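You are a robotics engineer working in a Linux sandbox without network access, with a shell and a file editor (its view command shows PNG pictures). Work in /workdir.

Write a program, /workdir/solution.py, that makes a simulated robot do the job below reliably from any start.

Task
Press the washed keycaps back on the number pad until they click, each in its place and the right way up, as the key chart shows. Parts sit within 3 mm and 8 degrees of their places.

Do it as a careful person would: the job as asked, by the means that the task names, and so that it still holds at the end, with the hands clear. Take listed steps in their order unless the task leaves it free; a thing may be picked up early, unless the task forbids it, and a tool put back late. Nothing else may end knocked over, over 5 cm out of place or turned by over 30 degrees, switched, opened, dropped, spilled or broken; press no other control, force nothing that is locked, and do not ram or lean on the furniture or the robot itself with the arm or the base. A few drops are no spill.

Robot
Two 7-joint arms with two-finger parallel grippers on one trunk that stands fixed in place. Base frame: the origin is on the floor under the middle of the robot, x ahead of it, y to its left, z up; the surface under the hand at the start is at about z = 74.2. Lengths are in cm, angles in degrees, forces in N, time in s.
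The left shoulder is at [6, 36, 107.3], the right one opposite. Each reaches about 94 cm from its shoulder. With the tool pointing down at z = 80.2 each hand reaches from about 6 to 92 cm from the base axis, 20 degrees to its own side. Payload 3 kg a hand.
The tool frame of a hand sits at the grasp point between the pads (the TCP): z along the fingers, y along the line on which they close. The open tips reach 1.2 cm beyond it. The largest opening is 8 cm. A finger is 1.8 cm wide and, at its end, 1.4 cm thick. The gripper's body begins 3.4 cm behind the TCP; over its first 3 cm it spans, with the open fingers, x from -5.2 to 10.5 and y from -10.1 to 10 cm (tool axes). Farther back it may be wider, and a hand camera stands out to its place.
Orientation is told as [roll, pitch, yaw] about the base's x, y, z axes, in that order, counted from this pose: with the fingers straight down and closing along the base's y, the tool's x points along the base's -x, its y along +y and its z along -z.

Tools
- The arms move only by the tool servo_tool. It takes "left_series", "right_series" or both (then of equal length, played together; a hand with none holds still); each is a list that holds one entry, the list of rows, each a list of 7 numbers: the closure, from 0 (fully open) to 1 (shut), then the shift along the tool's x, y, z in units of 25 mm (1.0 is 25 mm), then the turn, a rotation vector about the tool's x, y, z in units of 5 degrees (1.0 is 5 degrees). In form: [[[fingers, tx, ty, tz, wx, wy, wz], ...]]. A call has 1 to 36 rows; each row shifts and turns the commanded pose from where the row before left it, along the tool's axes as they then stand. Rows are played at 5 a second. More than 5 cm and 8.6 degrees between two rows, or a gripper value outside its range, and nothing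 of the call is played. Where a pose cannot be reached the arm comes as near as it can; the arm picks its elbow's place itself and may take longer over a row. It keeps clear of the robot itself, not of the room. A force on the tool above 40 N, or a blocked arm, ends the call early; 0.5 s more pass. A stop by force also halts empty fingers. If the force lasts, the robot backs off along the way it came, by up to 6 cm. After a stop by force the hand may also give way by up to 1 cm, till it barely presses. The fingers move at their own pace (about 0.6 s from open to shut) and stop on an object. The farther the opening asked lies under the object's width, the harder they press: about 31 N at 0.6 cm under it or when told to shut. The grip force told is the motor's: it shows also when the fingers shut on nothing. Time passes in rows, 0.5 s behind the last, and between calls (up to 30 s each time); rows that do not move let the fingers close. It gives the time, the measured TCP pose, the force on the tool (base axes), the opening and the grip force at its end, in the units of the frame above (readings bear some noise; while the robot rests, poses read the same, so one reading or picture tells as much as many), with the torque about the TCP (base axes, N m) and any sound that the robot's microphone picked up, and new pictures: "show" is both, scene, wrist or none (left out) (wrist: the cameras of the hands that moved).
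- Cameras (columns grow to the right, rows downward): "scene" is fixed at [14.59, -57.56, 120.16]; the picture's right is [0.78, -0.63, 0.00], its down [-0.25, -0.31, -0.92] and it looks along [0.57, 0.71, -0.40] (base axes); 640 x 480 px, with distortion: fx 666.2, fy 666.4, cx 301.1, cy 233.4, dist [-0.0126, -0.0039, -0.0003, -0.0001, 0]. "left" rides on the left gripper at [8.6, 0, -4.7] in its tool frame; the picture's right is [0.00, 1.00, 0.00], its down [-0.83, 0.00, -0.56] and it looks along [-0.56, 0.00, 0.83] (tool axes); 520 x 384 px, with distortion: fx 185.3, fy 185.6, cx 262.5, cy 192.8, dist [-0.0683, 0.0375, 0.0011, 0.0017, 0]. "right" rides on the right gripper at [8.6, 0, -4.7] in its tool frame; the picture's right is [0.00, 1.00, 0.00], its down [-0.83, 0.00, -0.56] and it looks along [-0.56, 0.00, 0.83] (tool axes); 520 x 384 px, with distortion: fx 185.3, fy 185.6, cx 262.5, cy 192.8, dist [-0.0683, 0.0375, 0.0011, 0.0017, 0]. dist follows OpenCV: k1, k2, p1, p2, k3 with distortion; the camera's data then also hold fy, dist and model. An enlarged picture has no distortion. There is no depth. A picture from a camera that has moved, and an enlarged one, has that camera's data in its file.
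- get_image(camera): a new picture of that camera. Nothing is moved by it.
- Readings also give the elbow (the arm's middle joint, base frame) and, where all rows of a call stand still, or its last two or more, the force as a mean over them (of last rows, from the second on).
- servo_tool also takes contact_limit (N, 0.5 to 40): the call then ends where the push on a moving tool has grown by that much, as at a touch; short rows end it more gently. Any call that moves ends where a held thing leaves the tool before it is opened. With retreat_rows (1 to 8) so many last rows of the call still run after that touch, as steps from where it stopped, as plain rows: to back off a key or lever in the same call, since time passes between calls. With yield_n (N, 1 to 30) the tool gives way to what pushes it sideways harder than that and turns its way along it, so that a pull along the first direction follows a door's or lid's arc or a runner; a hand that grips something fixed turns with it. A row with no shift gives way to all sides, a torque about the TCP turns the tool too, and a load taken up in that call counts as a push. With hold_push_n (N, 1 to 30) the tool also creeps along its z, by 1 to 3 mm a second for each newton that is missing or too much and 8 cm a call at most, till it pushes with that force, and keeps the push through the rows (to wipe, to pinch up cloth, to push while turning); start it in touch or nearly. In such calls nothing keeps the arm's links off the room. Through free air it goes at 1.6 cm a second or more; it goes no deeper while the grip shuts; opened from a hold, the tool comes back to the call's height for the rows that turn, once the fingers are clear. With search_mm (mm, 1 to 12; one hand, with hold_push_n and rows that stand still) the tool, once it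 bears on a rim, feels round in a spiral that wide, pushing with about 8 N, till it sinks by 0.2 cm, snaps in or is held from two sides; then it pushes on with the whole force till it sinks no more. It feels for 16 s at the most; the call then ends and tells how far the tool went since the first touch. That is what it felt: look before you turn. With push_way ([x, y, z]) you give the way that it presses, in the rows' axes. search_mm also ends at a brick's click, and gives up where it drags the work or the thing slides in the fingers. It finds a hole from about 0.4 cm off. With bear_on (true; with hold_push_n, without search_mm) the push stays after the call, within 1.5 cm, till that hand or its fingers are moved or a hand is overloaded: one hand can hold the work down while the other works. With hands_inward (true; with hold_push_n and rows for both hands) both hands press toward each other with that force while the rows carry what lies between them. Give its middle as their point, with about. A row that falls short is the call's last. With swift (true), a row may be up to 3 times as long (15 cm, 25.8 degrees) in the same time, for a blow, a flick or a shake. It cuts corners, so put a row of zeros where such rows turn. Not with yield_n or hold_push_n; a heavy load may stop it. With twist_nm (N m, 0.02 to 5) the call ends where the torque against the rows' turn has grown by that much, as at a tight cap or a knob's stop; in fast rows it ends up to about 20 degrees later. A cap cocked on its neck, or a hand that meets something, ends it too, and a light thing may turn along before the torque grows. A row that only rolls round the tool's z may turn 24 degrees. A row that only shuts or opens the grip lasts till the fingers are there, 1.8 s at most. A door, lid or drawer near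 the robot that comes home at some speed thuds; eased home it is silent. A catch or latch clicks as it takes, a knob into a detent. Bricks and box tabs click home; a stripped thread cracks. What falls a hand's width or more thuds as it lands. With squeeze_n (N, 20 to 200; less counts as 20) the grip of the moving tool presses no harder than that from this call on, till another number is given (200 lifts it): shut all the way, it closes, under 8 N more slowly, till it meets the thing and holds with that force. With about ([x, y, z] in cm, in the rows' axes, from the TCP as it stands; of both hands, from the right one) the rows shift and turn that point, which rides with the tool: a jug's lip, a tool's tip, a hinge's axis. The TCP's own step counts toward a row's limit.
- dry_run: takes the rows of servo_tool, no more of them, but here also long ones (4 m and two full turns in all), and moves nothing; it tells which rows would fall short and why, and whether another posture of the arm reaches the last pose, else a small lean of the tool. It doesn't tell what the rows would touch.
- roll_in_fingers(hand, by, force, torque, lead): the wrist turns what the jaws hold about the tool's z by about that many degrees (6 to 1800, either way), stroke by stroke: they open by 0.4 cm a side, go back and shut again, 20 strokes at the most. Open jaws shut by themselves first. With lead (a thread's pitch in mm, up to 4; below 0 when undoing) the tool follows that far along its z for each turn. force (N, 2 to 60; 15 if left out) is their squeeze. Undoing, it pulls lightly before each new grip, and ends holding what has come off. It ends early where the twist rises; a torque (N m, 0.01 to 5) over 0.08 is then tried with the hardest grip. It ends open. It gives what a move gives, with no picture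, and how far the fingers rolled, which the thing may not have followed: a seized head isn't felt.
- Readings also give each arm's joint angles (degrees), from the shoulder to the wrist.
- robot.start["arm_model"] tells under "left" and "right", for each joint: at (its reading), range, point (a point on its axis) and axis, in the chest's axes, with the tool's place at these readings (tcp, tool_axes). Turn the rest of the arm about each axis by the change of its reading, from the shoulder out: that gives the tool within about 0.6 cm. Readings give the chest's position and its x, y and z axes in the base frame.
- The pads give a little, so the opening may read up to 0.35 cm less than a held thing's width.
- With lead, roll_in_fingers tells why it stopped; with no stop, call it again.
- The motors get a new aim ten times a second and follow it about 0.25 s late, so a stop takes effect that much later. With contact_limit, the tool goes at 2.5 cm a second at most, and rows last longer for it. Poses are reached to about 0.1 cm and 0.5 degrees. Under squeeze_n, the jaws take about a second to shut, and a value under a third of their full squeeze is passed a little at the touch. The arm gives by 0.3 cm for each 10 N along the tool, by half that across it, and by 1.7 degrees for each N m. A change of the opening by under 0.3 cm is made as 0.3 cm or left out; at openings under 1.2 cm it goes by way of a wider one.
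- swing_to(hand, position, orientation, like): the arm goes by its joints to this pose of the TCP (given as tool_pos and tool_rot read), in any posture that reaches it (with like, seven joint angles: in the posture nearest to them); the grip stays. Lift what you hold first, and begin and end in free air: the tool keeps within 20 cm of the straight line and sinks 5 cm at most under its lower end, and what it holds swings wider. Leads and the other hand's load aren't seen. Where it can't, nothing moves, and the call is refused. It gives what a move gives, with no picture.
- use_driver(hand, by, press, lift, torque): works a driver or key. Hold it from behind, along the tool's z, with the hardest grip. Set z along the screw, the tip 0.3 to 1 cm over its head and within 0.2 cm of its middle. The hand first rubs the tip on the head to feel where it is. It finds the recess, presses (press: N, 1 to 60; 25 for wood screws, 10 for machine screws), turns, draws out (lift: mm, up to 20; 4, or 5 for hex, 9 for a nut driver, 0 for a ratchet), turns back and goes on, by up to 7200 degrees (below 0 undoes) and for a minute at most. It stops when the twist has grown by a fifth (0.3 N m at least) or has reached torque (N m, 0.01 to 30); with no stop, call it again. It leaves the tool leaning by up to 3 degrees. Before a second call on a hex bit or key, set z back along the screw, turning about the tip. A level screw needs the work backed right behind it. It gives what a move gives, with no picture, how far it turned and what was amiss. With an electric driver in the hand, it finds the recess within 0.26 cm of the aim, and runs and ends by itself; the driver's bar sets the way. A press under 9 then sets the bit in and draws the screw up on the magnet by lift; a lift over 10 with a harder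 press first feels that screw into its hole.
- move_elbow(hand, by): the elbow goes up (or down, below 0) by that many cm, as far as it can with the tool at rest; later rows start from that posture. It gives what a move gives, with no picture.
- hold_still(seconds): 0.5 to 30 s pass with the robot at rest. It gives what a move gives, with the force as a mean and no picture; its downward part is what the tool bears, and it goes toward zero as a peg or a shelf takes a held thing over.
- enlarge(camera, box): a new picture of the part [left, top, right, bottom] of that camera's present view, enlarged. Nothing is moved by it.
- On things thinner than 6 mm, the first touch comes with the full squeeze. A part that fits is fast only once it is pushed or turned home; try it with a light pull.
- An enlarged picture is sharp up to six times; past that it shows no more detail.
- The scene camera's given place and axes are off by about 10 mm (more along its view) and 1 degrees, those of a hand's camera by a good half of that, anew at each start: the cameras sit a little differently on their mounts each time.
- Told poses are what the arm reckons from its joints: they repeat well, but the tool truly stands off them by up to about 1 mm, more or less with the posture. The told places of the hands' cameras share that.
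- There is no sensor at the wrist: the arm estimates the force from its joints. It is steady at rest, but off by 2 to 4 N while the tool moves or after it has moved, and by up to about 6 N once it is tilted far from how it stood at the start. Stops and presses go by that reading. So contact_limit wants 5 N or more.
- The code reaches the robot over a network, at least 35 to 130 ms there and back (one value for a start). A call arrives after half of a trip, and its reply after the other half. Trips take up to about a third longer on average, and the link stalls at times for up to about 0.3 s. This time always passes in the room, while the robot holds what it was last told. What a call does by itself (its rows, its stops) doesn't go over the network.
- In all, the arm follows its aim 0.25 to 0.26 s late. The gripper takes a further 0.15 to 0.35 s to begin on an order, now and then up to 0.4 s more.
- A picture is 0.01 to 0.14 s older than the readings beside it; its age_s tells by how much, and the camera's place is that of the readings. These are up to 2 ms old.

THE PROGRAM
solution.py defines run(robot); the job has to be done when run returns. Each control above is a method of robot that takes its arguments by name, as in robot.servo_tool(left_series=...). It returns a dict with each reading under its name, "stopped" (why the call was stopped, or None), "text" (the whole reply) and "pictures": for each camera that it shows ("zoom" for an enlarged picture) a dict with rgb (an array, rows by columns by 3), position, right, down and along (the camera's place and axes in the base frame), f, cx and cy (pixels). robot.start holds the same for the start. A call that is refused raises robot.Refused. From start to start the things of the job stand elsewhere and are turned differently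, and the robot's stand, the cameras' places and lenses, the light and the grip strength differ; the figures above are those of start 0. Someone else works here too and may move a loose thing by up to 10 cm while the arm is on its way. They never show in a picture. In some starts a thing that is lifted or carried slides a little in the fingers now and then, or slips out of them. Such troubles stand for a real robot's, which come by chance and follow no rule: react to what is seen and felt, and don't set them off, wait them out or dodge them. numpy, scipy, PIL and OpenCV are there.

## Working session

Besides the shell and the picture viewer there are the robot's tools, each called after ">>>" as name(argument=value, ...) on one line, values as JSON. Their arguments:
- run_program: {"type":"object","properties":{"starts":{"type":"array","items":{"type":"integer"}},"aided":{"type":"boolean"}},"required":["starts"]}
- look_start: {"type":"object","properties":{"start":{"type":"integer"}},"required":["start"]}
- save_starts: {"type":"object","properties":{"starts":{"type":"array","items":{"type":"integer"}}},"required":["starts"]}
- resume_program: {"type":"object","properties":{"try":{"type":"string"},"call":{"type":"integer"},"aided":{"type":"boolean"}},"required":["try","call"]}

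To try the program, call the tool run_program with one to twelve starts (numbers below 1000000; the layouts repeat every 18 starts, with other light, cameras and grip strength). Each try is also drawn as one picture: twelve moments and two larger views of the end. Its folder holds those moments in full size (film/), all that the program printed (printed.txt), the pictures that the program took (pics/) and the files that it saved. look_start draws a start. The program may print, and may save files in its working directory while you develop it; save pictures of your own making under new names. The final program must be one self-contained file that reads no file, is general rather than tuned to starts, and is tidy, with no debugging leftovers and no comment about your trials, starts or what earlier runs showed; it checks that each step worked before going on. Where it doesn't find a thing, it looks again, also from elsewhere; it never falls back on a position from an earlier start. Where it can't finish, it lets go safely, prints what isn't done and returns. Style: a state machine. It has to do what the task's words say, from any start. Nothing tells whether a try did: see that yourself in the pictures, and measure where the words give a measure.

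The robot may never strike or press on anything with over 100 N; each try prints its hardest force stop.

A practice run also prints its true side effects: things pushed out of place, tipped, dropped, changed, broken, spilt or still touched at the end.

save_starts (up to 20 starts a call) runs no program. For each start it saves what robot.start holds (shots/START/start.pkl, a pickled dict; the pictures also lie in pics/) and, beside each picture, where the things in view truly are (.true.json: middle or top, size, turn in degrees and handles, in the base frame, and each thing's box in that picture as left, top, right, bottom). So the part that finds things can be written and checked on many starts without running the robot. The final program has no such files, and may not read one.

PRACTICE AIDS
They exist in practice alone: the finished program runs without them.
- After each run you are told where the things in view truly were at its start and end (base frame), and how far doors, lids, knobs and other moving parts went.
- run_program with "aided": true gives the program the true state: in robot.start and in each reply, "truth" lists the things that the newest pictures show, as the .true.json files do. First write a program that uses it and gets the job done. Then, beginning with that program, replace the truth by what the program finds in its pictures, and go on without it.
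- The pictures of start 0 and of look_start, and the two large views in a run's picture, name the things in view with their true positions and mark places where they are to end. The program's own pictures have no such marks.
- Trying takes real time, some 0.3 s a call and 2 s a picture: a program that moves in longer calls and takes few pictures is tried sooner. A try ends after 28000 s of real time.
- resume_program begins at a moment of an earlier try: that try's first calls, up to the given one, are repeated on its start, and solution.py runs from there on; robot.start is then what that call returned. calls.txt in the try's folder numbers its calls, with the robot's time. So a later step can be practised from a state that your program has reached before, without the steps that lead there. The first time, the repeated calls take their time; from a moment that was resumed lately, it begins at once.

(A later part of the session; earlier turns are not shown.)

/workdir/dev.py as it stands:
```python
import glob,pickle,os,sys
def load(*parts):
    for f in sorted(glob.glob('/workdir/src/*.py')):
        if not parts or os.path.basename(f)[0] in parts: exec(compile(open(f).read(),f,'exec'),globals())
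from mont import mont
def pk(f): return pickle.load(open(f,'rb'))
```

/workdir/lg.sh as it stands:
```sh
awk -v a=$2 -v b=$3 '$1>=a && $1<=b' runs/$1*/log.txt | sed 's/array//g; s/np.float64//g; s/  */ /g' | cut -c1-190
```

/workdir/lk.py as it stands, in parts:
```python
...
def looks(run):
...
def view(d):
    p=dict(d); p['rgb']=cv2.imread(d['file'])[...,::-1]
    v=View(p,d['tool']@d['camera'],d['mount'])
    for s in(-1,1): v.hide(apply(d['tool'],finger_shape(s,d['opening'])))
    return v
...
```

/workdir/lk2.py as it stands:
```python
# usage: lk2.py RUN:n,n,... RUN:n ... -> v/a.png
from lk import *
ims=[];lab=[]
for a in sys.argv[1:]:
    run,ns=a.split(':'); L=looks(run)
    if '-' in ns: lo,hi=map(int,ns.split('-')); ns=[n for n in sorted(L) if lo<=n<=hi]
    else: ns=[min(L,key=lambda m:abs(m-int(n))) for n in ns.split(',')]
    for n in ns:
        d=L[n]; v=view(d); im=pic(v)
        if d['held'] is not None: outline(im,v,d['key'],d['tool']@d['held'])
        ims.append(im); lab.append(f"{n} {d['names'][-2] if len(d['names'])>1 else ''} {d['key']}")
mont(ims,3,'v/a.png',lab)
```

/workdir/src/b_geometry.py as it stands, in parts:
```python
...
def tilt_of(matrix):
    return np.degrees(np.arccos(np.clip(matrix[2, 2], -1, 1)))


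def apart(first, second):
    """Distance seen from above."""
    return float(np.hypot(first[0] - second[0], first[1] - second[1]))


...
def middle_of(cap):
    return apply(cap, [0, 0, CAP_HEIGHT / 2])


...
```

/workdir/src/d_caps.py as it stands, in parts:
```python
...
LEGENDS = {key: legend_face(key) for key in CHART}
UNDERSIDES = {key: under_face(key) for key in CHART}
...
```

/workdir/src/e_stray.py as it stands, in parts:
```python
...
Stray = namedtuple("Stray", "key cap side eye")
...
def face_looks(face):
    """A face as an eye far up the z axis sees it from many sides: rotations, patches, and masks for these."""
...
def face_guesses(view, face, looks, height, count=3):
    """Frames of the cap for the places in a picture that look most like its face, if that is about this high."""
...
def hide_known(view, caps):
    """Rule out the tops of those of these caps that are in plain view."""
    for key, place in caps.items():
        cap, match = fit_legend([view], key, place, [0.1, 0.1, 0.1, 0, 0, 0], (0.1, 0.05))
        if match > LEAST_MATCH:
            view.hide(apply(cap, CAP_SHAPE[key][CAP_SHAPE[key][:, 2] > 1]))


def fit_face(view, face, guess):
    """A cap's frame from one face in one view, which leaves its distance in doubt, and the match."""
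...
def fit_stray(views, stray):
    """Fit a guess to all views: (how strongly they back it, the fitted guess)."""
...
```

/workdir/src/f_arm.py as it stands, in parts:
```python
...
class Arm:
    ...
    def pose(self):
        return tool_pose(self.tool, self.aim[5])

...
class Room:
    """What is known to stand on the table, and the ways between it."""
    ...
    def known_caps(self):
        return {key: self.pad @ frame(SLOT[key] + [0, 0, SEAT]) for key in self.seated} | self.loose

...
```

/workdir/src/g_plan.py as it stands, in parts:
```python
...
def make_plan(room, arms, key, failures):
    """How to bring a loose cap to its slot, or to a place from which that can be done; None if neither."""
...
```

```bash
cd /workdir && cat > rs.sh <<'EOF'
# recovery summary
grep -E "!!|==|located|found|scrutiny|DROPPED|  down stop|  grip|  set |no way|short|  go |heard|> (seek|search|survey|regain|recover|finish)|regained" runs/$1*/log.txt | grep -v push | awk -v a=${2:-0} -v b=${3:-99999} '$1>=a && $1<=b' | sed "s/array//g; s/np.float64//g; s/  */ /g; s/'err', //g; s/[(),]//g; s/; the commanded.*//" | awk '/make_plan.*None/{skip=1; next} /^ ?[0-9]+ grip/ && skip {skip=0; next} {print}' | cut -c1-165
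EOF
sh rs.sh 033
```

```text
181 !! dropped six [ 67.9 3.53 76.29]
181 DROPPED [67.77 3.55 80.75 -0. -0.2 4.2 ] None
182 > seek six t=270
193 > search six t=284
212 located [ 67.77 3.55 77.18] 6 [0.69 1 [ 0.03 0.02 0.02] 0.1 58 58 0.69 1 [ 0.02 0.02 0.02] 0.1 58 58 0.69 1 [ 0.02 0.01 0.01] 0.1 57 58]
222 found 8 [0.98 1 [ 0.02 0.02 0.02] 0.1 58 58 0.98 1 [ 0.03 0.02 0.02] 0.1 58 58 0.98 1 [ 0.02 0.02 0.02] 0.1 58 58]
222 == six pinch_plan right [ 67.82 3.99 78. 0. 0. 90.07] []
229 grip 1.76 1.76 None
233 set [ 53.1 21.98 76.08 -0. 25. 230.9 ] None [ 0.03 -0.03 0.03 0.2 -0.3 0.2 ] tilt 33
281 !! dropped four [ 58.91 2.95 76.32]
281 DROPPED [ 58.9 2.94 81.57 -0.3 50. -146.9 ] None
282 > seek four t=461
298 > search four t=483
317 located [ 57.1 5.59 75.28] 6 [0.59 -1 [-0.01 -0.06 0.1 ] -179.9 180 180 0.59 -1 [-0.01 -0.06 0.1 ] -179.9 180 180 0.59 -1 [-0.01 -0.06 0.1 ] 90.0 180 180]
323 found 8 [0.82 -1 [-0.02 -0.06 0.1 ] 90.1 180 180 0.82 -1 [-0.02 -0.06 0.1 ] 90.1 180 180 0.82 -1 [-0.01 -0.06 0.1 ] 90.1 180 180]
323 == four pinch_plan left [ 57.14 5.54 75.83 0. -20. 255.09] []
330 grip 1.76 1.76 None
334 set [ 71.45 -10.67 76.03 0. 30. -215.5 ] None [ 0.03 0.02 0.01 -0.1 0.1 -0. ] tilt 130
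337 > seek four t=560
343 > search four t=572
362 located [ 72.37 -11.25 75.28] 6 [0.33 -1 [ 0.04 -0.01 0.08] 0.5 179 180 0.32 -1 [ 0.03 -0.01 0.08] -0.3 179 180 0.17 -1 [ 0.11 -0.  0.03] 179.7 175 180]
368 found 8 [0.52 -1 [ 0.05 -0.01 0.1 ] 89.8 179 180 0.52 -1 [ 0.04 -0.  0.09] -90.5 180 180 0.5 -1 [ 0.04 -0.  0.09] 89.7 180 180]
368 == four pinch_plan right [ 72.72 -11.53 75.83 -0. -20. 144.76] []
375 grip 1.76 1.76 None
379 set [ 69.4 18.55 75.97 0. 35. 220.7 ] None [ 0.01 0.05 0.04 -0.1 0.2 -0.2 ] tilt 124
382 > seek four t=652
388 > search four t=664
407 located [ 69.76 18.92 75.28] 6 [0.36 -1 [-0.02 -0.03 0.1 ] -177.3 104 104 0.34 1 [-0.02 -0.03 0.09] -176.3 104 104 0.18 1 [ 0.78 0.66 -0.46] -3.1 10 104]
413 found 8 [0.49 -1 [-0.02 -0.03 0.1 ] -177.9 104 104 0.49 1 [-0.02 -0.03 0.1 ] -177.7 104 104 0.48 -1 [-0.02 -0.03 0.1 ] -177.9 105 104]
413 == four pinch_plan left [ 69.86 18.92 75.83 0. -20. 219.69] []
420 grip 1.76 1.76 None
424 set [ 71.56 -10.75 76.09 0. 30. -215.5 ] None [ 0.02 0.01 0.05 0.4 0.2 -0.1 ] tilt 54
427 > seek four t=746
441 > search four t=767
460 located [ 73.57 -11.81 75.28] 6 [0.44 -1 [-0.04 -0.  0.08] -89.7 180 180 0.42 -1 [-0.03 0.01 0.07] -90.0 180 180 0.42 -1 [-0.03 0.01 0.07] -90.0 180 180]
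466 found 8 [0.6 -1 [-0.04 0.  0.08] 180.0 180 180 0.6 -1 [-0.04 0.01 0.08] 180.0 180 180 0.6 -1 [-0.04 0.01 0.08] 180.0 180 180]
466 == four pinch_plan right [ 73.44 -12.26 75.83 0. -20. 53.99] []
473 grip 1.76 1.76 None
477 set [ 69.37 18.53 76.01 -0. 35. 220.7 ] None [-0.01 0.01 0.05 0.3 -0.2 0.2 ] tilt 125
480 > seek four t=847
487 > search four t=862
506 located [ 69.65 18.9 75.28] 6 [0.4 -1 [-0.03 -0.05 0.11] -179.9 103 104 0.38 1 [-0.03 -0.05 0.1 ] -179.8 104 104 0.18 -1 [-0.02 -0.05 0.07] 90.2 105 104]
512 found 8 [0.54 -1 [-0.03 -0.05 0.11] -179.8 103 104 0.54 1 [-0.03 -0.05 0.11] -179.8 104 104 0.54 -1 [-0.03 -0.05 0.11] -179.8 104 104]
512 == four pinch_plan left [ 69.85 18.9 75.84 0. -20. 221.18] []
519 grip 1.77 1.77 None
523 set [ 71.52 -10.72 76.07 0. 30. -215.5 ] None [-0.02 0.01 0.01 -0.2 0. -0.2 ] tilt 54
526 > seek four t=943
540 > search four t=965
559 located [ 73.39 -11.96 75.28] 6 [0.46 -1 [ 1.61 -1.2  -0.5 ] 1.0 180 54 0.46 -1 [ 1.6  -1.19 -0.49] -179.0 180 54 0.46 -1 [ 1.6  -1.19 -0.49] -179.0 180 54]
565 found 8 [0.63 -1 [ 1.6 -1.2 -0.5] -178.9 180 54 0.63 -1 [ 1.6 -1.2 -0.5] -178.9 180 54 0.63 -1 [ 1.6 -1.2 -0.5] 1.0 180 54]
565 == four pinch_plan right [ 73.33 -12.08 75.83 -0. -20. -36.93] []
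572 grip 1.77 1.77 None
577 set [ 69.36 18.51 76.01 0. 35. 220.7 ] None [ 0.04 -0.01 -0.01 0. -0.2 -0.1 ] tilt 125
580 > seek four t=1049
586 > search four t=1061
605 located [ 69.73 18.84 75.28] 6 [0.37 1 [-0.02 -0.01 0.09] -179.9 104 104 0.35 -1 [-0.  0.01 0.09] -179.7 103 104 0.2 -1 [-0.02 -0.02 0.1 ] -88.9 104 104]
611 found 8 [0.47 -1 [-0.01 -0.01 0.09] 179.9 104 104 0.46 -1 [-0.02 -0.01 0.09] 179.8 104 104 0.45 1 [-0.02 -0.01 0.09] 179.9 104 104]
611 == four pinch_plan left [ 69.86 18.84 75.83 0. -20. 220.93] []
618 grip 1.77 1.77 None
622 set [ 71.54 -10.74 76.08 0. 30. -215.5 ] None [ 0.06 -0. -0.02 -0.1 -0.1 -0. ] tilt 54
625 > seek four t=1134
639 > search four t=1156
658 located [ 73.6 -11.78 75.28] 6 [0.48 -1 [ 1.66 -1.15 -0.52] 179.6 179 54 0.48 -1 [ 1.66 -1.15 -0.52] 179.6 179 54 0.47 -1 [ 1.66 -1.16 -0.52] -0.6 179 54]
664 found 8 [0.56 -1 [ 1.65 -1.15 -0.52] 179.5 180 54 0.56 -1 [ 1.65 -1.15 -0.51] 179.5 179 54 0.56 -1 [ 1.65 -1.15 -0.51] 179.5 179 54]
664 == four pinch_plan right [ 73.48 -12.03 75.83 0. -20. -35.49] []
671 grip 1.76 1.76 None
676 set [ 69.38 18.53 76.05 0. 35. 220.7 ] None [ 0.05 0.02 -0.03 0.2 0. 0.1 ] tilt 125
679 > seek four t=1240
685 > search four t=1251
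704 located [ 69.74 18.87 75.28] 6 [0.38 1 [ 0.03 -0.05 0.11] -179.7 104 104 0.19 -1 [ 0.02 -0.05 0.12] -88.0 103 104 0.17 -1 [ 0.02 -0.04 0.09] 92.0 105 104]
710 found 8 [0.58 1 [ 0.03 -0.05 0.1 ] -179.9 104 104 0.58 -1 [ 0.03 -0.05 0.1 ] -179.9 104 104 0.57 -1 [ 0.03 -0.05 0.1 ] -180.0 104 104]
710 == four pinch_plan left [ 69.91 18.9 75.83 0. -20. 220.06] []
717 grip 1.77 1.77 None
721 set [ 71.59 -10.77 76.06 0. 30. -215.5 ] None [ 0.01 0. -0.06 0.2 0. -0. ] tilt 54
724 > seek four t=1324
738 > search four t=1346
757 located [ 73.4 -11.97 75.28] 6 [0.53 -1 [ 1.5 -1.2 -0.5] -177.9 179 54 0.53 -1 [ 1.5 -1.2 -0.5] -177.9 179 54 0.52 -1 [ 1.49 -1.21 -0.51] 92.0 179 54]
763 found 8 [0.64 -1 [ 1.49 -1.2  -0.51] 1.9 180 54 0.64 -1 [ 1.49 -1.2  -0.51] 1.9 180 54 0.64 -1 [ 1.49 -1.2  -0.51] 1.8 180 54]
763 == four pinch_plan right [ 73.32 -12.08 75.83 -0. -20. -36.13] []
770 grip 1.76 1.76 None
775 set [ 69.36 18.52 75.98 -0. 35. 220.7 ] None [-0.03 0.03 -0.01 0.1 -0.1 0. ] tilt 125
778 > seek four t=1430
784 > search four t=1441
803 located [ 69.58 18.86 75.28] 6 [0.35 1 [-0.04 -0.07 0.09] 179.9 104 104 0.35 -1 [-0.03 -0.06 0.1 ] 179.5 104 104 0.18 -1 [-0.06 -0.07 0.12] -87.8 105 104]
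809 found 8 [0.65 1 [-0.04 -0.07 0.1 ] 179.6 105 104 0.65 -1 [-0.04 -0.07 0.1 ] 179.6 104 104 0.65 -1 [-0.04 -0.07 0.1 ] 179.6 105 104]
809 == four pinch_plan left [ 69.83 18.88 75.83 0. -20. 220.58] []
816 grip 1.77 1.77 None
820 set [ 71.59 -10.78 76.1 0. 30. -215.5 ] None [ 0.02 -0.03 0.01 0.1 -0.2 0.1 ] tilt 54
823 > seek four t=1513
838 > search four t=1537
857 located [ 73.56 -11.97 75.28] 6 [0.51 -1 [ 0.02 -0.01 0.1 ] -0.5 180 180 0.51 -1 [ 0.02 -0.01 0.1 ] -0.5 180 180 0.49 -1 [ 0.02 -0.02 0.1 ] 179.6 179 180]
863 found 8 [0.66 -1 [ 0.02 -0.01 0.1 ] -0.6 180 180 0.66 -1 [ 0.02 -0.01 0.11] -0.6 180 180 0.66 -1 [ 0.02 -0.01 0.11] -0.6 180 180]
879 !! dropped enter [ 65.4 4.03 76.3 ]
879 DROPPED [ 65.44 4.04 81.27 0. 30.2 108.3 ] None
880 > seek enter t=1614
895 > search enter t=1638
914 located [ 65.44 4.04 77.18] 6 [0.39 -1 [ 0.01 0.01 0.04] -175.8 149 149 0.34 -1 [ 0.  -0.  0.04] -175.9 148 149 0.34 -1 [ 0.  -0.  0.04] -175.9 148 149]
920 found 8 [0.61 -1 [ 0.01 0.02 0.06] 4.2 149 149 0.59 -1 [-0.  0.02 0.04] -175.8 149 149 0.59 -1 [-0.  0.02 0.04] -175.8 149 149]
920 == enter pinch_plan left [ 65.51 4.86 79.04 0. -20. 10.91] []
927 grip 1.76 1.76 None
932 set [ 69.17 -18.35 77.64 -0. 35. -220.71] None [ 0.04 -0.02 0.05 0.1 0. 0.21] tilt 95
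935 > seek enter t=1738
949 > search enter t=1760
968 located [ 71.37 -20.45 75.28] 6 [0.49 -1 [-0.03 0.02 0.09] 179.4 180 180 0.49 -1 [-0.03 0.02 0.09] 179.4 180 180 0.05 -1 [-0.36 -0.33 -0.26] 8.3 173 180]
974 found 8 [0.62 -1 [-0.03 0.02 0.1 ] -0.6 180 180 0.62 -1 [-0.03 0.02 0.1 ] -0.6 180 180 0.19 -1 [-0.27 -0.19 -0.14] 1.1 178 180]
974 == enter pinch_plan right [ 71.33 -20.53 75.83 0. -20. -46.64] []
982 grip 1.73 1.73 None
987 set [ 69.4 18.54 76.79 -0. 35. 220.7 ] None [ 0. 0.01 0.02 -0.1 -0.1 -0.2 ] tilt 125
990 > seek enter t=1852
996 > search enter t=1863
1015 located [ 70.81 20.06 75.28] 6 [0.13 -1 [ 0.14 -0.03 -0.14] 1.6 167 180 0.13 -1 [ 0.14 -0.03 -0.14] 1.6 167 180 0.05 -1 [-0.2  -0.22 0.83] 10.3 78 180]
1021 found 8 [0.15 -1 [ 0.08 -0.01 0.02] 0.7 170 180 0.15 -1 [ 0.08 -0.01 0.02] 0.7 170 180 0.14 -1 [ 0.05 0.01 0.08] -174.0 174 180]
1021 == enter pinch_plan left [ 71.12 19.96 75.83 0. -20. 220.88] []
1028 grip 1.73 1.73 None
1032 set [ 69.37 -18.53 76.88 0. 35. -220.71] None [ 0.06 -0. -0.02 0.1 0.1 0.01] tilt 118
1035 > seek enter t=1947
1041 > search enter t=1958
1060 located [ 70.69 -19.71 75.28] 6 [0.13 -1 [ 0.97 -0.76 -1.16] -178.9 174 125 0.01 1 [ 2.13 -0.82 -1.43] -76.7 23 125 0.0 -1 [ 0.06 -1.34 -0.19] -144.5 65 125]
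1066 found 8 [0.18 -1 [ 0.97 -0.76 -1.13] 1.0 176 125 0.01 -1 [-0.11 -2.02 0.42] -146.0 65 125 0.01 1 [ 2.43 -0.54 -1.09] -86.5 26 125]
1066 == enter pinch_plan right [ 70.72 -19.62 75.83 0. -20. -39.96] []
1073 grip 1.73 1.73 None
1078 set [ 69.4 18.55 76.82 0. 35. 220.7 ] None [ 0.03 0.05 -0.05 0.2 -0.1 0.3 ] tilt 122
1081 > seek enter t=2043
1087 > search enter t=2054
1106 located [ 70.82 20.07 75.28] 6 [0.13 -1 [ 0.94 0.81 -1.12] 178.8 177 125 0.13 -1 [ 1.15 0.75 -1.33] 1.7 162 125 0.13 -1 [ 1.15 0.75 -1.33] 1.7 162 125]
1112 found 8 [0.69 -1 [ 0.97 0.82 -1.1 ] 179.4 179 125 0.65 -1 [ 0.96 0.82 -1.1 ] -179.7 179 125 0.13 -1 [ 1.07 0.8  -1.32] 0.8 172 125]
1112 == enter pinch_plan left [ 71.12 19.96 75.83 0. -20. 220.42] []
1119 grip 1.73 1.73 None
1123 set [ 69.43 -18.58 76.76 0. 35. -220.71] None [ 0.06 0. 0.01 -0. -0.1 0.21] tilt 124
1126 > seek enter t=2141
1132 > search enter t=2152
1151 located [ 70.72 -19.71 75.28] 6 [0.37 -1 [ 0.97 -0.8  -1.22] 0.6 179 125 0.37 -1 [ 0.97 -0.8  -1.22] 0.6 179 125 0.17 -1 [ 0.96 -0.79 -1.27] -177.9 177 125]
1157 found 8 [0.53 -1 [ 0.97 -0.8  -1.21] -179.6 180 125 0.53 -1 [ 0.97 -0.8  -1.21] -179.6 180 125 0.36 -1 [ 0.96 -0.79 -1.23] 0.6 179 125]
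1157 == enter pinch_plan right [ 70.82 -19.67 75.83 0. -20. -40.59] []
1164 grip 1.73 1.73 None
1169 set [ 69.39 18.54 76.85 0. 35. 220.7 ] None [ 0.02 0.05 0.04 -0.1 0. 0.2 ] tilt 125
1172 > seek enter t=2239
1178 > search enter t=2250
1197 located [ 70.83 20.09 75.28] 6 [0.13 -1 [ 1.03 0.85 -1.38] -178.5 173 125 0.13 -1 [ 1.03 0.85 -1.38] -178.5 173 125 0.03 -1 [ 1.16 0.64 -1.44] -168.2 170 125]
1203 found 8 [0.23 -1 [ 0.97 0.87 -1.23] 1.0 176 125 0.23 -1 [ 0.97 0.87 -1.23] 1.0 176 125 0.14 -1 [ 0.91 0.85 -1.22] 0.0 177 125]
1203 == enter pinch_plan left [ 71.11 20.02 75.83 0. -20. 221.91] []
1210 grip 1.73 1.73 None
1214 set [ 69.4 -18.55 76.8 -0. 35. -220.71] None [ 0. 0.01 -0.02 0.1 -0.1 0.11] tilt 122
1217 > seek enter t=2336
1223 > search enter t=2347
1242 located [ 70.6 -19.69 75.28] 6 [0.51 -1 [ 0.95 -0.77 -1.1 ] -0.1 179 125 0.51 -1 [ 0.95 -0.77 -1.1 ] -0.1 179 125 0.01 -1 [ 0.49 -0.98 -0.74] -154.5 69 125]
1248 found 8 [0.64 -1 [ 0.96 -0.78 -1.11] 179.8 180 125 0.64 -1 [ 0.96 -0.78 -1.11] 179.8 180 125 0.01 -1 [ 0.3  -1.64 -0.14] -155.3 68 125]
1248 == enter pinch_plan right [ 70.71 -19.64 75.83 -0. -20. -41.16] []
1255 grip 1.73 1.73 None
1260 set [ 69.4 18.55 76.75 0. 35. 220.7 ] None [ 0.02 0.02 0.01 0.1 -0.2 0.3 ] tilt 125
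1263 > seek enter t=2432
1273 > search enter t=2448
1292 located [ 70.98 19.88 75.28] 6 [0.13 -1 [ 1.13 0.8  -1.35] -178.0 169 125 0.13 -1 [ 1.13 0.8  -1.35] -178.0 169 125 0.11 -1 [ 0.96 0.77 -1.28] -0.0 174 125]
1298 found 8 [0.16 -1 [ 1.14 0.74 -1.22] 7.1 174 125 0.15 -1 [ 0.97 0.78 -1.26] 179.8 174 125 0.15 -1 [ 1.06 0.82 -1.19] 1.7 172 125]
1298 == enter pinch_plan left [ 71.28 19.9 75.83 0. -20. 227.05] []
1305 grip 1.73 1.73 None
1309 set [ 69.31 -18.48 76.87 -0. 35. -220.71] None [ 0.04 0.01 -0.02 0.1 -0.2 0.01] tilt 119
1312 > seek enter t=2533
1318 > search enter t=2544
1337 located [ 70.55 -19.66 75.28] 6 [0.38 -1 [ 0.91 -0.83 -1.19] -0.1 179 125 0.38 -1 [ 0.91 -0.83 -1.19] -0.1 179 125 0.06 -1 [ 0.59 -1.14 -1.57] 5.5 175 125]
1343 found 8 [0.54 -1 [ 0.92 -0.83 -1.2 ] -0.4 180 125 0.54 -1 [ 0.92 -0.83 -1.2 ] -0.4 180 125 0.15 -1 [ 0.78 -0.96 -1.36] 2.2 177 125]
1343 == enter pinch_plan right [ 70.67 -19.59 75.83 0. -20. -41.38] []
1351 grip 1.73 1.73 None
1356 set [ 69.43 18.58 76.75 0. 35. 220.7 ] None [-0. 0.04 0.01 -0. 0.2 0. ] tilt 125
1359 > seek enter t=2632
1365 > search enter t=2643
1384 located [ 70.82 19.98 75.28] 6 [0.13 -1 [ 0.18 -0.04 -0.14] -178.1 166 180 0.13 -1 [ 0.18 -0.04 -0.14] -178.1 166 180 0.1 -1 [-0.13 0.08 -0.02] 2.2 178 180]
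1392 found 8 [0.86 -1 [-0.01 0.01 0.1 ] 0.6 180 180 0.15 -1 [ 0.07 -0.01 0.06] -172.3 174 180 0.13 -1 [ 0.11 -0.01 -0.08] -178.8 173 180]
1392 == enter pinch_plan left [ 71.05 19.94 75.83 0. -20. 220.61] []
1399 grip 1.73 1.73 None
1403 set [ 69.45 -18.6 76.76 0. 35. -220.71] None [ 0.03 0.03 0.04 0. 0.1 -0.19] tilt 125
1406 > seek enter t=2729
1412 > search enter t=2740
1431 located [ 70.68 -19.72 75.28] 6 [0.37 -1 [-0.03 -0.01 0.09] -0.2 180 180 0.37 -1 [-0.03 -0.01 0.09] -0.2 180 180 0.0 -1 [-0.83 -0.65 1.01] -146.7 65 180]
1437 found 8 [0.52 -1 [-0.04 -0.02 0.09] -0.2 180 180 0.52 -1 [-0.04 -0.02 0.09] -0.2 180 180 0.0 -1 [-0.84 -0.8  1.13] -146.9 65 180]
1456 !! dropped minus [66.92 -7.04 76.29]
1456 DROPPED [ 66.93 -7.01 81.56 -0. 44.7 -150.8 ] None
1457 > seek minus t=2824
1508 !! dropped slash [ 69.92 1.98 76.31]
1508 DROPPED [70. 2.02 80.71 -0.3 -0.2 5.6 ] None
1509 > seek slash t=2895
1522 > search slash t=2913
1541 located [ 70. 2.02 77.18] 6 [0.68 1 [ 0.03 -0.04 0.08] 0.5 1 0 0.67 1 [ 0.05 -0.03 0.07] 0.5 1 0 0.67 1 [ 0.04 -0.03 0.07] 0.5 1 0]
1549 found 8 [0.89 1 [ 0.05 -0.03 0.07] 0.3 0 0 0.89 1 [ 0.05 -0.03 0.07] 0.3 0 0 0.89 1 [ 0.05 -0.03 0.07] 0.3 0 0]
1549 == slash pinch_plan left [ 70.05 2.08 78.42 0. -20. 180.33] []
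1558 grip 1.53 1.53 None
1562 set [ 57.75 2.97 76.49 -0. -20. 0.06] None [-0.04 0. -0. 0.2 0.1 -0.16] tilt 0
1595 == one make_plan right [ -0. 0. 1.65 0. 25. 180. ] [ 57.92 2.97]
1606 grip 1.69 1.69 None
1610 set [ 57.94 2.97 76.08 0. 24.9 180.06] None [-0. -0.01 -0.01 -0.3 -0.1 0.04] tilt 0
1632 !! dropped one [ 63.92 0.47 76.3 ]
1632 DROPPED [63.89 0.46 80.94 -0.2 9.9 13.7 ] None
1633 > seek one t=3118
1646 > search one t=3136
1665 located [ 63.89 0.46 77.18] 6 [0.03 -1 [-5.77 0.34 0.48] -114.1 135 104 0.03 -1 [-5.64 0.46 0.89] -110.7 136 104 0.03 -1 [-5.64 0.44 0.87] 165.5 136 104]
1684 located [ 65.12 5.28 77.18] 6 [0.03 -1 [ 0.62 11.71 1.19] 106.7 174 104 0.03 -1 [ 0.51 12.04 2.13] 11.6 74 104 0.02 -1 [ 0.51 11.98 2.17] 11.4 73 104]
1703 located [ 71.12 0.68 77.18] 6 [0.01 -1 [ 6.63 9.06 3.61] 170.0 136 104 0.0 -1 [ 11.23 9.76 2.17] -165.2 164 104 0 -1 [ 6.42 6.65 2.68] -125.1 71 104]
1722 located [ 71.12 5.28 77.18] 6 [0.03 -1 [ 6.09 10.9  2.98] -130.3 118 104 0.01 -1 [ 6.84 9.3  2.77] 165.0 134 104 0.0 -1 [ 6.78 9.5  2.25] -43.2 117 104]
1722 > survey one t=3337
1936 > search eight t=3629
1955 located [ 63.89 0.46 77.18] 6 [0.0 -1 [ 0.36 0.78 0.93] -138.0 79 104 0.0 -1 [ 2.18 -0.16 1.85] 179.0 136 104 0.0 -1 [ 0.6  0.  -0.25] -93.5 161 104]
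1974 located [ 65.12 5.28 77.18] 6 [0.01 1 [ 3.93 7.75 3.35] -127.4 98 104 0.01 1 [ 3.85 7.71 4.21] -173.8 54 104 0.0 -1 [ 1.33 3.79 3.43] -75.7 149 104]
1993 located [ 71.12 0.68 77.18] 6 [0.01 1 [ 7.59 8.33 4.23] -175.6 9 104 0.0 -1 [ 10.93 9.7  2.14] -167.7 163 104 0 -1 [ 1.01 0.55 -0.2 ] 162.1 155 104]
2012 located [ 71.12 5.28 77.18] 6 [0.01 -1 [ 6.  4.61 3.1 ] 55.9 120 104 0.0 -1 [ 3.95 8.8  1.95] 174.1 164 104 0.0 -1 [ 11.48 10.82 2.91] -170.6 169 104]
2012 > survey eight t=3830
2052 > search eight t=3902
2071 located [ 63.89 0.46 77.18] 6 [0.03 1 [ 3.21 6.41 5.32] 147.9 71 104 0.03 1 [ 2.56 6.42 4.61] -168.9 20 104 0.01 1 [ 3.75 7.93 3.6 ] -117.5 89 104]
2092 located [ 65.12 5.28 77.18] 6 [0.02 1 [ 3.93 7.72 3.34] -126.8 97 104 0.01 1 [ 3.83 7.73 4.22] -173.5 54 104 0.01 -1 [ 1.16 3.49 3.76] 106.6 147 104]
2111 located [ 71.12 0.68 77.18] 6 [0.02 1 [ 7.38 8.33 4.06] 179.4 9 104 0 -1 [ 4.14 2.41 3.36] -122.5 58 104 0 -1 [ 10.92 9.38 2.9 ] -30.2 93 104]
2130 located [ 71.12 5.28 77.18] 6 [0.01 -1 [ 4.27 8.71 3.24] -119.4 100 104 0.01 -1 [ 6.01 4.75 2.96] 54.8 120 104 0.0 -1 [ 11.49 11.08 3.12] 6.9 161 104]
2130 > survey eight t=4106
2179 > finish eight t=4190
```

```bash
cd /workdir; grep -E "LIE|REV" runs/033*/log.txt | sed 's/  */ /g' | cut -c1-80 | awk '{print}' | tail -24; python3 lk2.py 033:1648-1665
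```

```text
257 LIE 0.99 [-0.02 0.01 -0.02 -0.06 -0.11 0.05]
1485 LIE 1.0 [-0.02 0.03 -0.02 0.52 0.07 -0.08]
1587 LIE 0.99 [ 0.01 -0.03 0. 0.76 0.18 -2.5 ]
1784 LIE 0.99 [ 0.01 0.01 -0.01 1.06 0.35 -0.45]
1813 LIE 0.99 [-0.02 0.01 -0.03 0.08 -0.29 -0.42]
1842 LIE 0.99 [-0.01 0. -0.02 -0.13 -0.04 0.14]
1870 LIE 0.99 [-0.02 0. -0.03 -0.06 -0.21 -0.49]
1901 LIE 1.0 [-0.04 -0. -0.01 0.04 0.05 -4.91]
1928 LIE 1.0 [-0.05 0.01 0. 0.17 -0.12 -0.27]
2179 REV zero 0.99 [-0.01 0.01 -0.16 0.33 0.43 -0.35]
2179 REV point 0.99 [-0.01 0. -0.17 0.11 0.53 0.65]
2179 REV star 0.99 [-0.01 -0.02 -0.16 -0.88 0.12 1.26]
2179 REV three 0.99 [-0.01 -0.01 -0.16 -0.15 0.27 0.26]
2179 REV six 0.99 [-0.01 -0.01 -0.15 -0.57 0.3 0.06]
2179 REV minus 0.98 [ 0. 0. -0.16 0.02 -0.19 0.47]
2179 REV slash 0.97 [-0.06 0.02 -0.16 0.71 1.89 -2.05]
2179 REV five 0.97 [-0.02 0. -0.15 -0.03 0.65 -0.43]
2179 REV nine 0.99 [ 0. 0. -0.16 0.01 -0.01 -0.03]
2179 REV seven 0.99 [-0. 0.01 -0.16 0.31 0. -0.43]
2179 REV plus 0.98 [-0.02 0.01 -0.15 -0.1 0.1 -0.7 ]
2179 REV two 0.99 [-0.01 -0.01 -0.16 -0.2 0.06 -5.15]
2179 REV eight 0.99 [ 0.01 0. -0.16 0.1 -0.23 -0.41]
```

View /workdir/v/a.png

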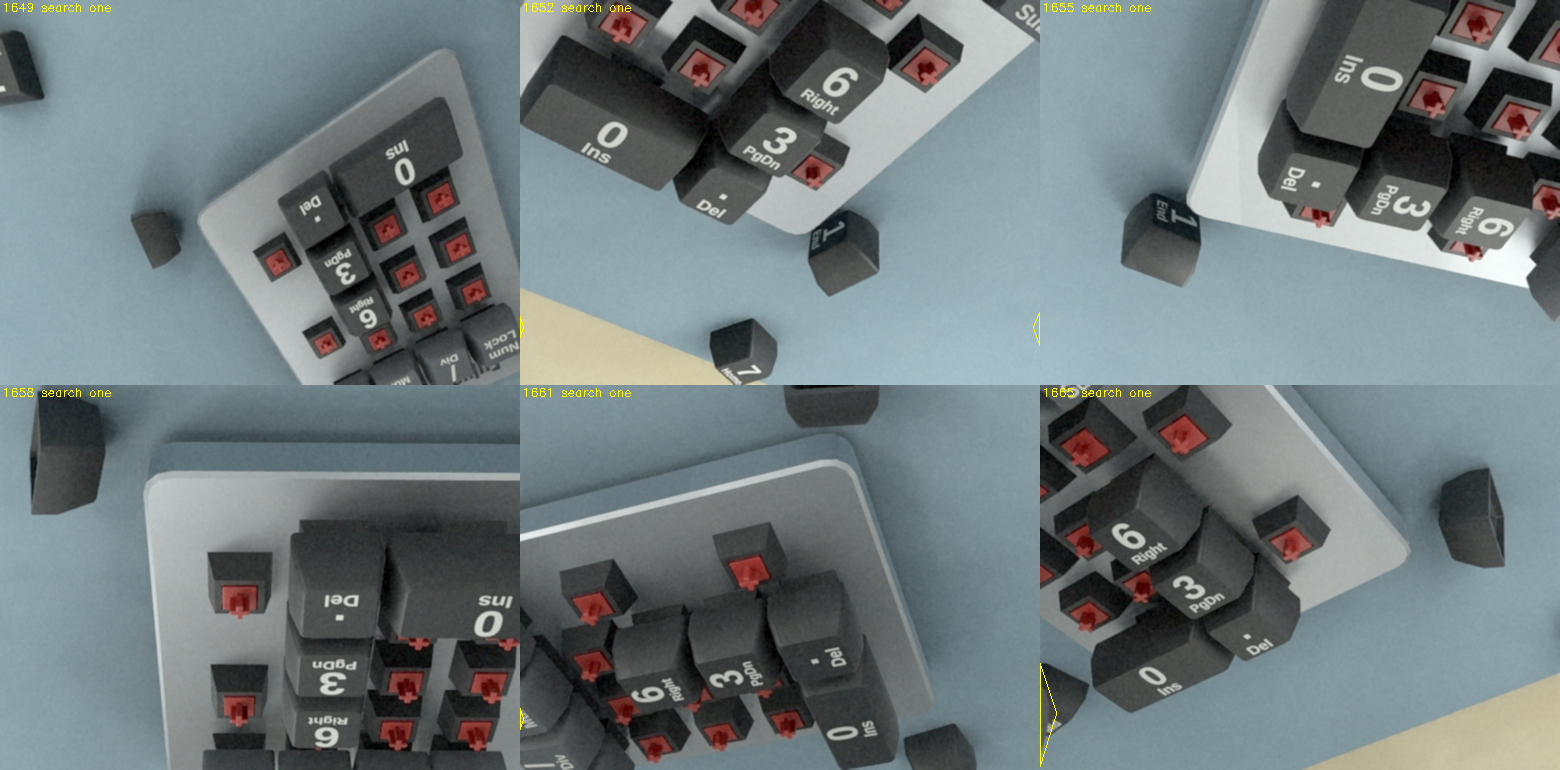

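```bash
cd /workdir && cat > sr1.py <<'EOF'
from lk import *
L=looks(sys.argv[1]); lo,hi=map(int,sys.argv[2].split('-')); g=[n for n in sorted(L) if lo<=n<=hi]
d=L[g[-1]]; key=sys.argv[3]; c=np.array(eval(sys.argv[4])); V=[view(L[n]) for n in g]
room=Room(); room.__dict__.update(pad=d['pad'],stand=d['stand'],seated=d['seated'],loose=d['loose'],table=d['table'])
[hide_known(v,room.known_caps()) for v in V]
h=d['table']+float(sys.argv[5]); t=time.time()
for face in (LEGENDS[key],UNDERSIDES[key]):
    lk_=face_looks(face)
    for n,v in zip(g,V):
        for i,gu in enumerate(face_guesses(v,face,lk_,h,12)):
            if apart(middle_of(gu),c)<1.5:
                cap,m=fit_face(v,face,gu); b,s=fit_stray(V,Stray(key,cap,face.side,v.pose[:3,3]))
                print(face.side,n,'rank',i//2,'tilt',round(tilt_of(gu)),round(tilt_of(cap)),'match',round(m,2),'back',round(b,2),middle_of(s.cap)-c,round(tilt_of(s.cap)))
print(time.time()-t)
EOF
python3 sr1.py 033 1648-1665 one "[62.1,-3.4,75.1]" 1.0; sed -n '/^1899/,/^1910/p' runs/033*/log.txt | head -0; sh lg.sh 033 1890 1901 | cut -c1-120
```

```text
1 1652 rank 10 tilt 101 103 match 0.96 back 0.34 [ 0.1   0.04  0.02] 104
1 1652 rank 10 tilt 43 34 match 0.91 back 0.15 [ 0.18  1.05 -0.55] 32
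1 1655 rank 10 tilt 31 22 match 0.95 back 0.16 [ 0.5   0.55 -0.88] 22
1 1655 rank 10 tilt 107 104 match 0.98 back 0.34 [ 0.1   0.04  0.02] 104
-1 1649 rank 10 tilt 122 125 match 0.42 back 0 [ 0.3  -0.22 -0.74] 125
-1 1649 rank 10 tilt 149 151 match 0.49 back 0 [-0.36  0.27 -0.76] 151
-1 1649 rank 11 tilt 100 104 match 0.56 back 0.0 [ 0.93 -0.86 -1.38] 104
-1 1649 rank 11 tilt 131 137 match 0.53 back 0 [ 0.16 -0.36 -2.08] 137
-1 1652 rank 4 tilt 88 86 match 0.43 back 0 [ 0.26 -0.08  0.02] 86
-1 1652 rank 4 tilt 165 166 match 0.41 back 0 [ 0.55  0.52 -0.53] 166
-1 1655 rank 2 tilt 158 160 match 0.31 back 0 [ 0.25  0.53 -0.8 ] 160
-1 1655 rank 2 tilt 79 83 match 0.25 back 0 [-0.04 -0.34 -0.37] 83
-1 1655 rank 7 tilt 161 162 match 0.43 back 0 [ 0.11 -1.29 -0.84] 162
-1 1655 rank 7 tilt 65 68 match 0.63 back 0.01 [-0.24 -1.3   0.43] 69
-1 1658 rank 3 tilt 173 172 match 0.53 back 0 [ 0.06  0.11 -1.43] 172
-1 1658 rank 3 tilt 98 102 match 0.48 back 0 [ 0.65 -0.28 -1.04] 102
-1 1658 rank 7 tilt 149 151 match 0.54 back 0 [ 1.89 -0.64 -1.54] 151
-1 1658 rank 8 tilt 159 163 match 0.56 back 0.0 [ 0.82 -0.06 -0.26] 165
-1 1658 rank 8 tilt 73 78 match 0.47 back 0 [ 1.78 -0.45 -0.57] 78
-1 1661 rank 1 tilt 81 81 match 0.6 back 0.0 [ 0.41  0.88  0.65] 81
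-1 1661 rank 1 tilt 151 150 match 0.51 back 0 [ 0.15  0.14 -0.17] 150
-1 1665 rank 2 tilt 84 86 match 0.47 back 0 [ 0.32 -0.21  0.17] 86
-1 1665 rank 2 tilt 161 158 match 0.45 back 0 [ 1.24 -0.03 -0.3 ] 158
-1 1665 rank 9 tilt 69 73 match 0.46 back 0 [-2.27  0.78 -0.7 ] 73
-1 1665 rank 9 tilt 162 167 match 0.53 back 0 [-1.57  0.5  -1.46] 167
-1 1665 rank 11 tilt 110 108 match 0.53 back 0 [-0.03 -0.97 -0.45] 108
-1 1665 rank 11 tilt 108 111 match 0.39 back 0 [ 0.2   0.11 -0.48] 111
15.49303650856018
1892 hold 0.99 [-0. -0. -0. -0.01 0. -0.06] [-0.01 -0. 1.4 0.77 0.1 -0.11]
1892 pad 918 [ 0.01 0. -0.03 0.16 -0.16 -0. ]
1892 > align two t=3573
1894 hold 0.99 [-0. -0. 0. -0.04 -0. -0.03] [-0.01 -0. 1.4 0.81 0.1 -0.09]
1894 pad 652 [ 0.03 0.02 0.03 0. -0.04 0.08]
1894 MISS 1.13 [ 0.07 -0. 0.03 0.22 0.13 -0.42]
1896 hold 0.99 [-0. 0. -0. 0.03 -0. 0.05] [-0.01 0. 1.4 0.77 0.1 -0.14]
1896 pad 669 [ 0. -0.01 0.01 -0. -0.02 -0.01]
1896 MISS 1.13 [ 0.06 0.02 -0.02 0.26 0.15 0.14]
1898 hold 0.99 [-0. 0. -0. -0. 0. 0.01] [-0.01 -0. 1.4 0.78 0.1 -0.15]
1898 pad 666 [-0. 0. -0. 0.02 -0. -0.01]
1898 MISS 1.13 [ 0.04 0.01 0.03 -0.06 -0.04 0.16]
1898 > release two t=3582
1900 > inspect two t=3586
1901 pad 2303 [-0.01 0.01 -0.01 0.02 0.02 0.03]
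1901 LIE 1.0 [-0.04 -0. -0.01 0.04 0.05 -4.91]
1901 > press two t=3586
```

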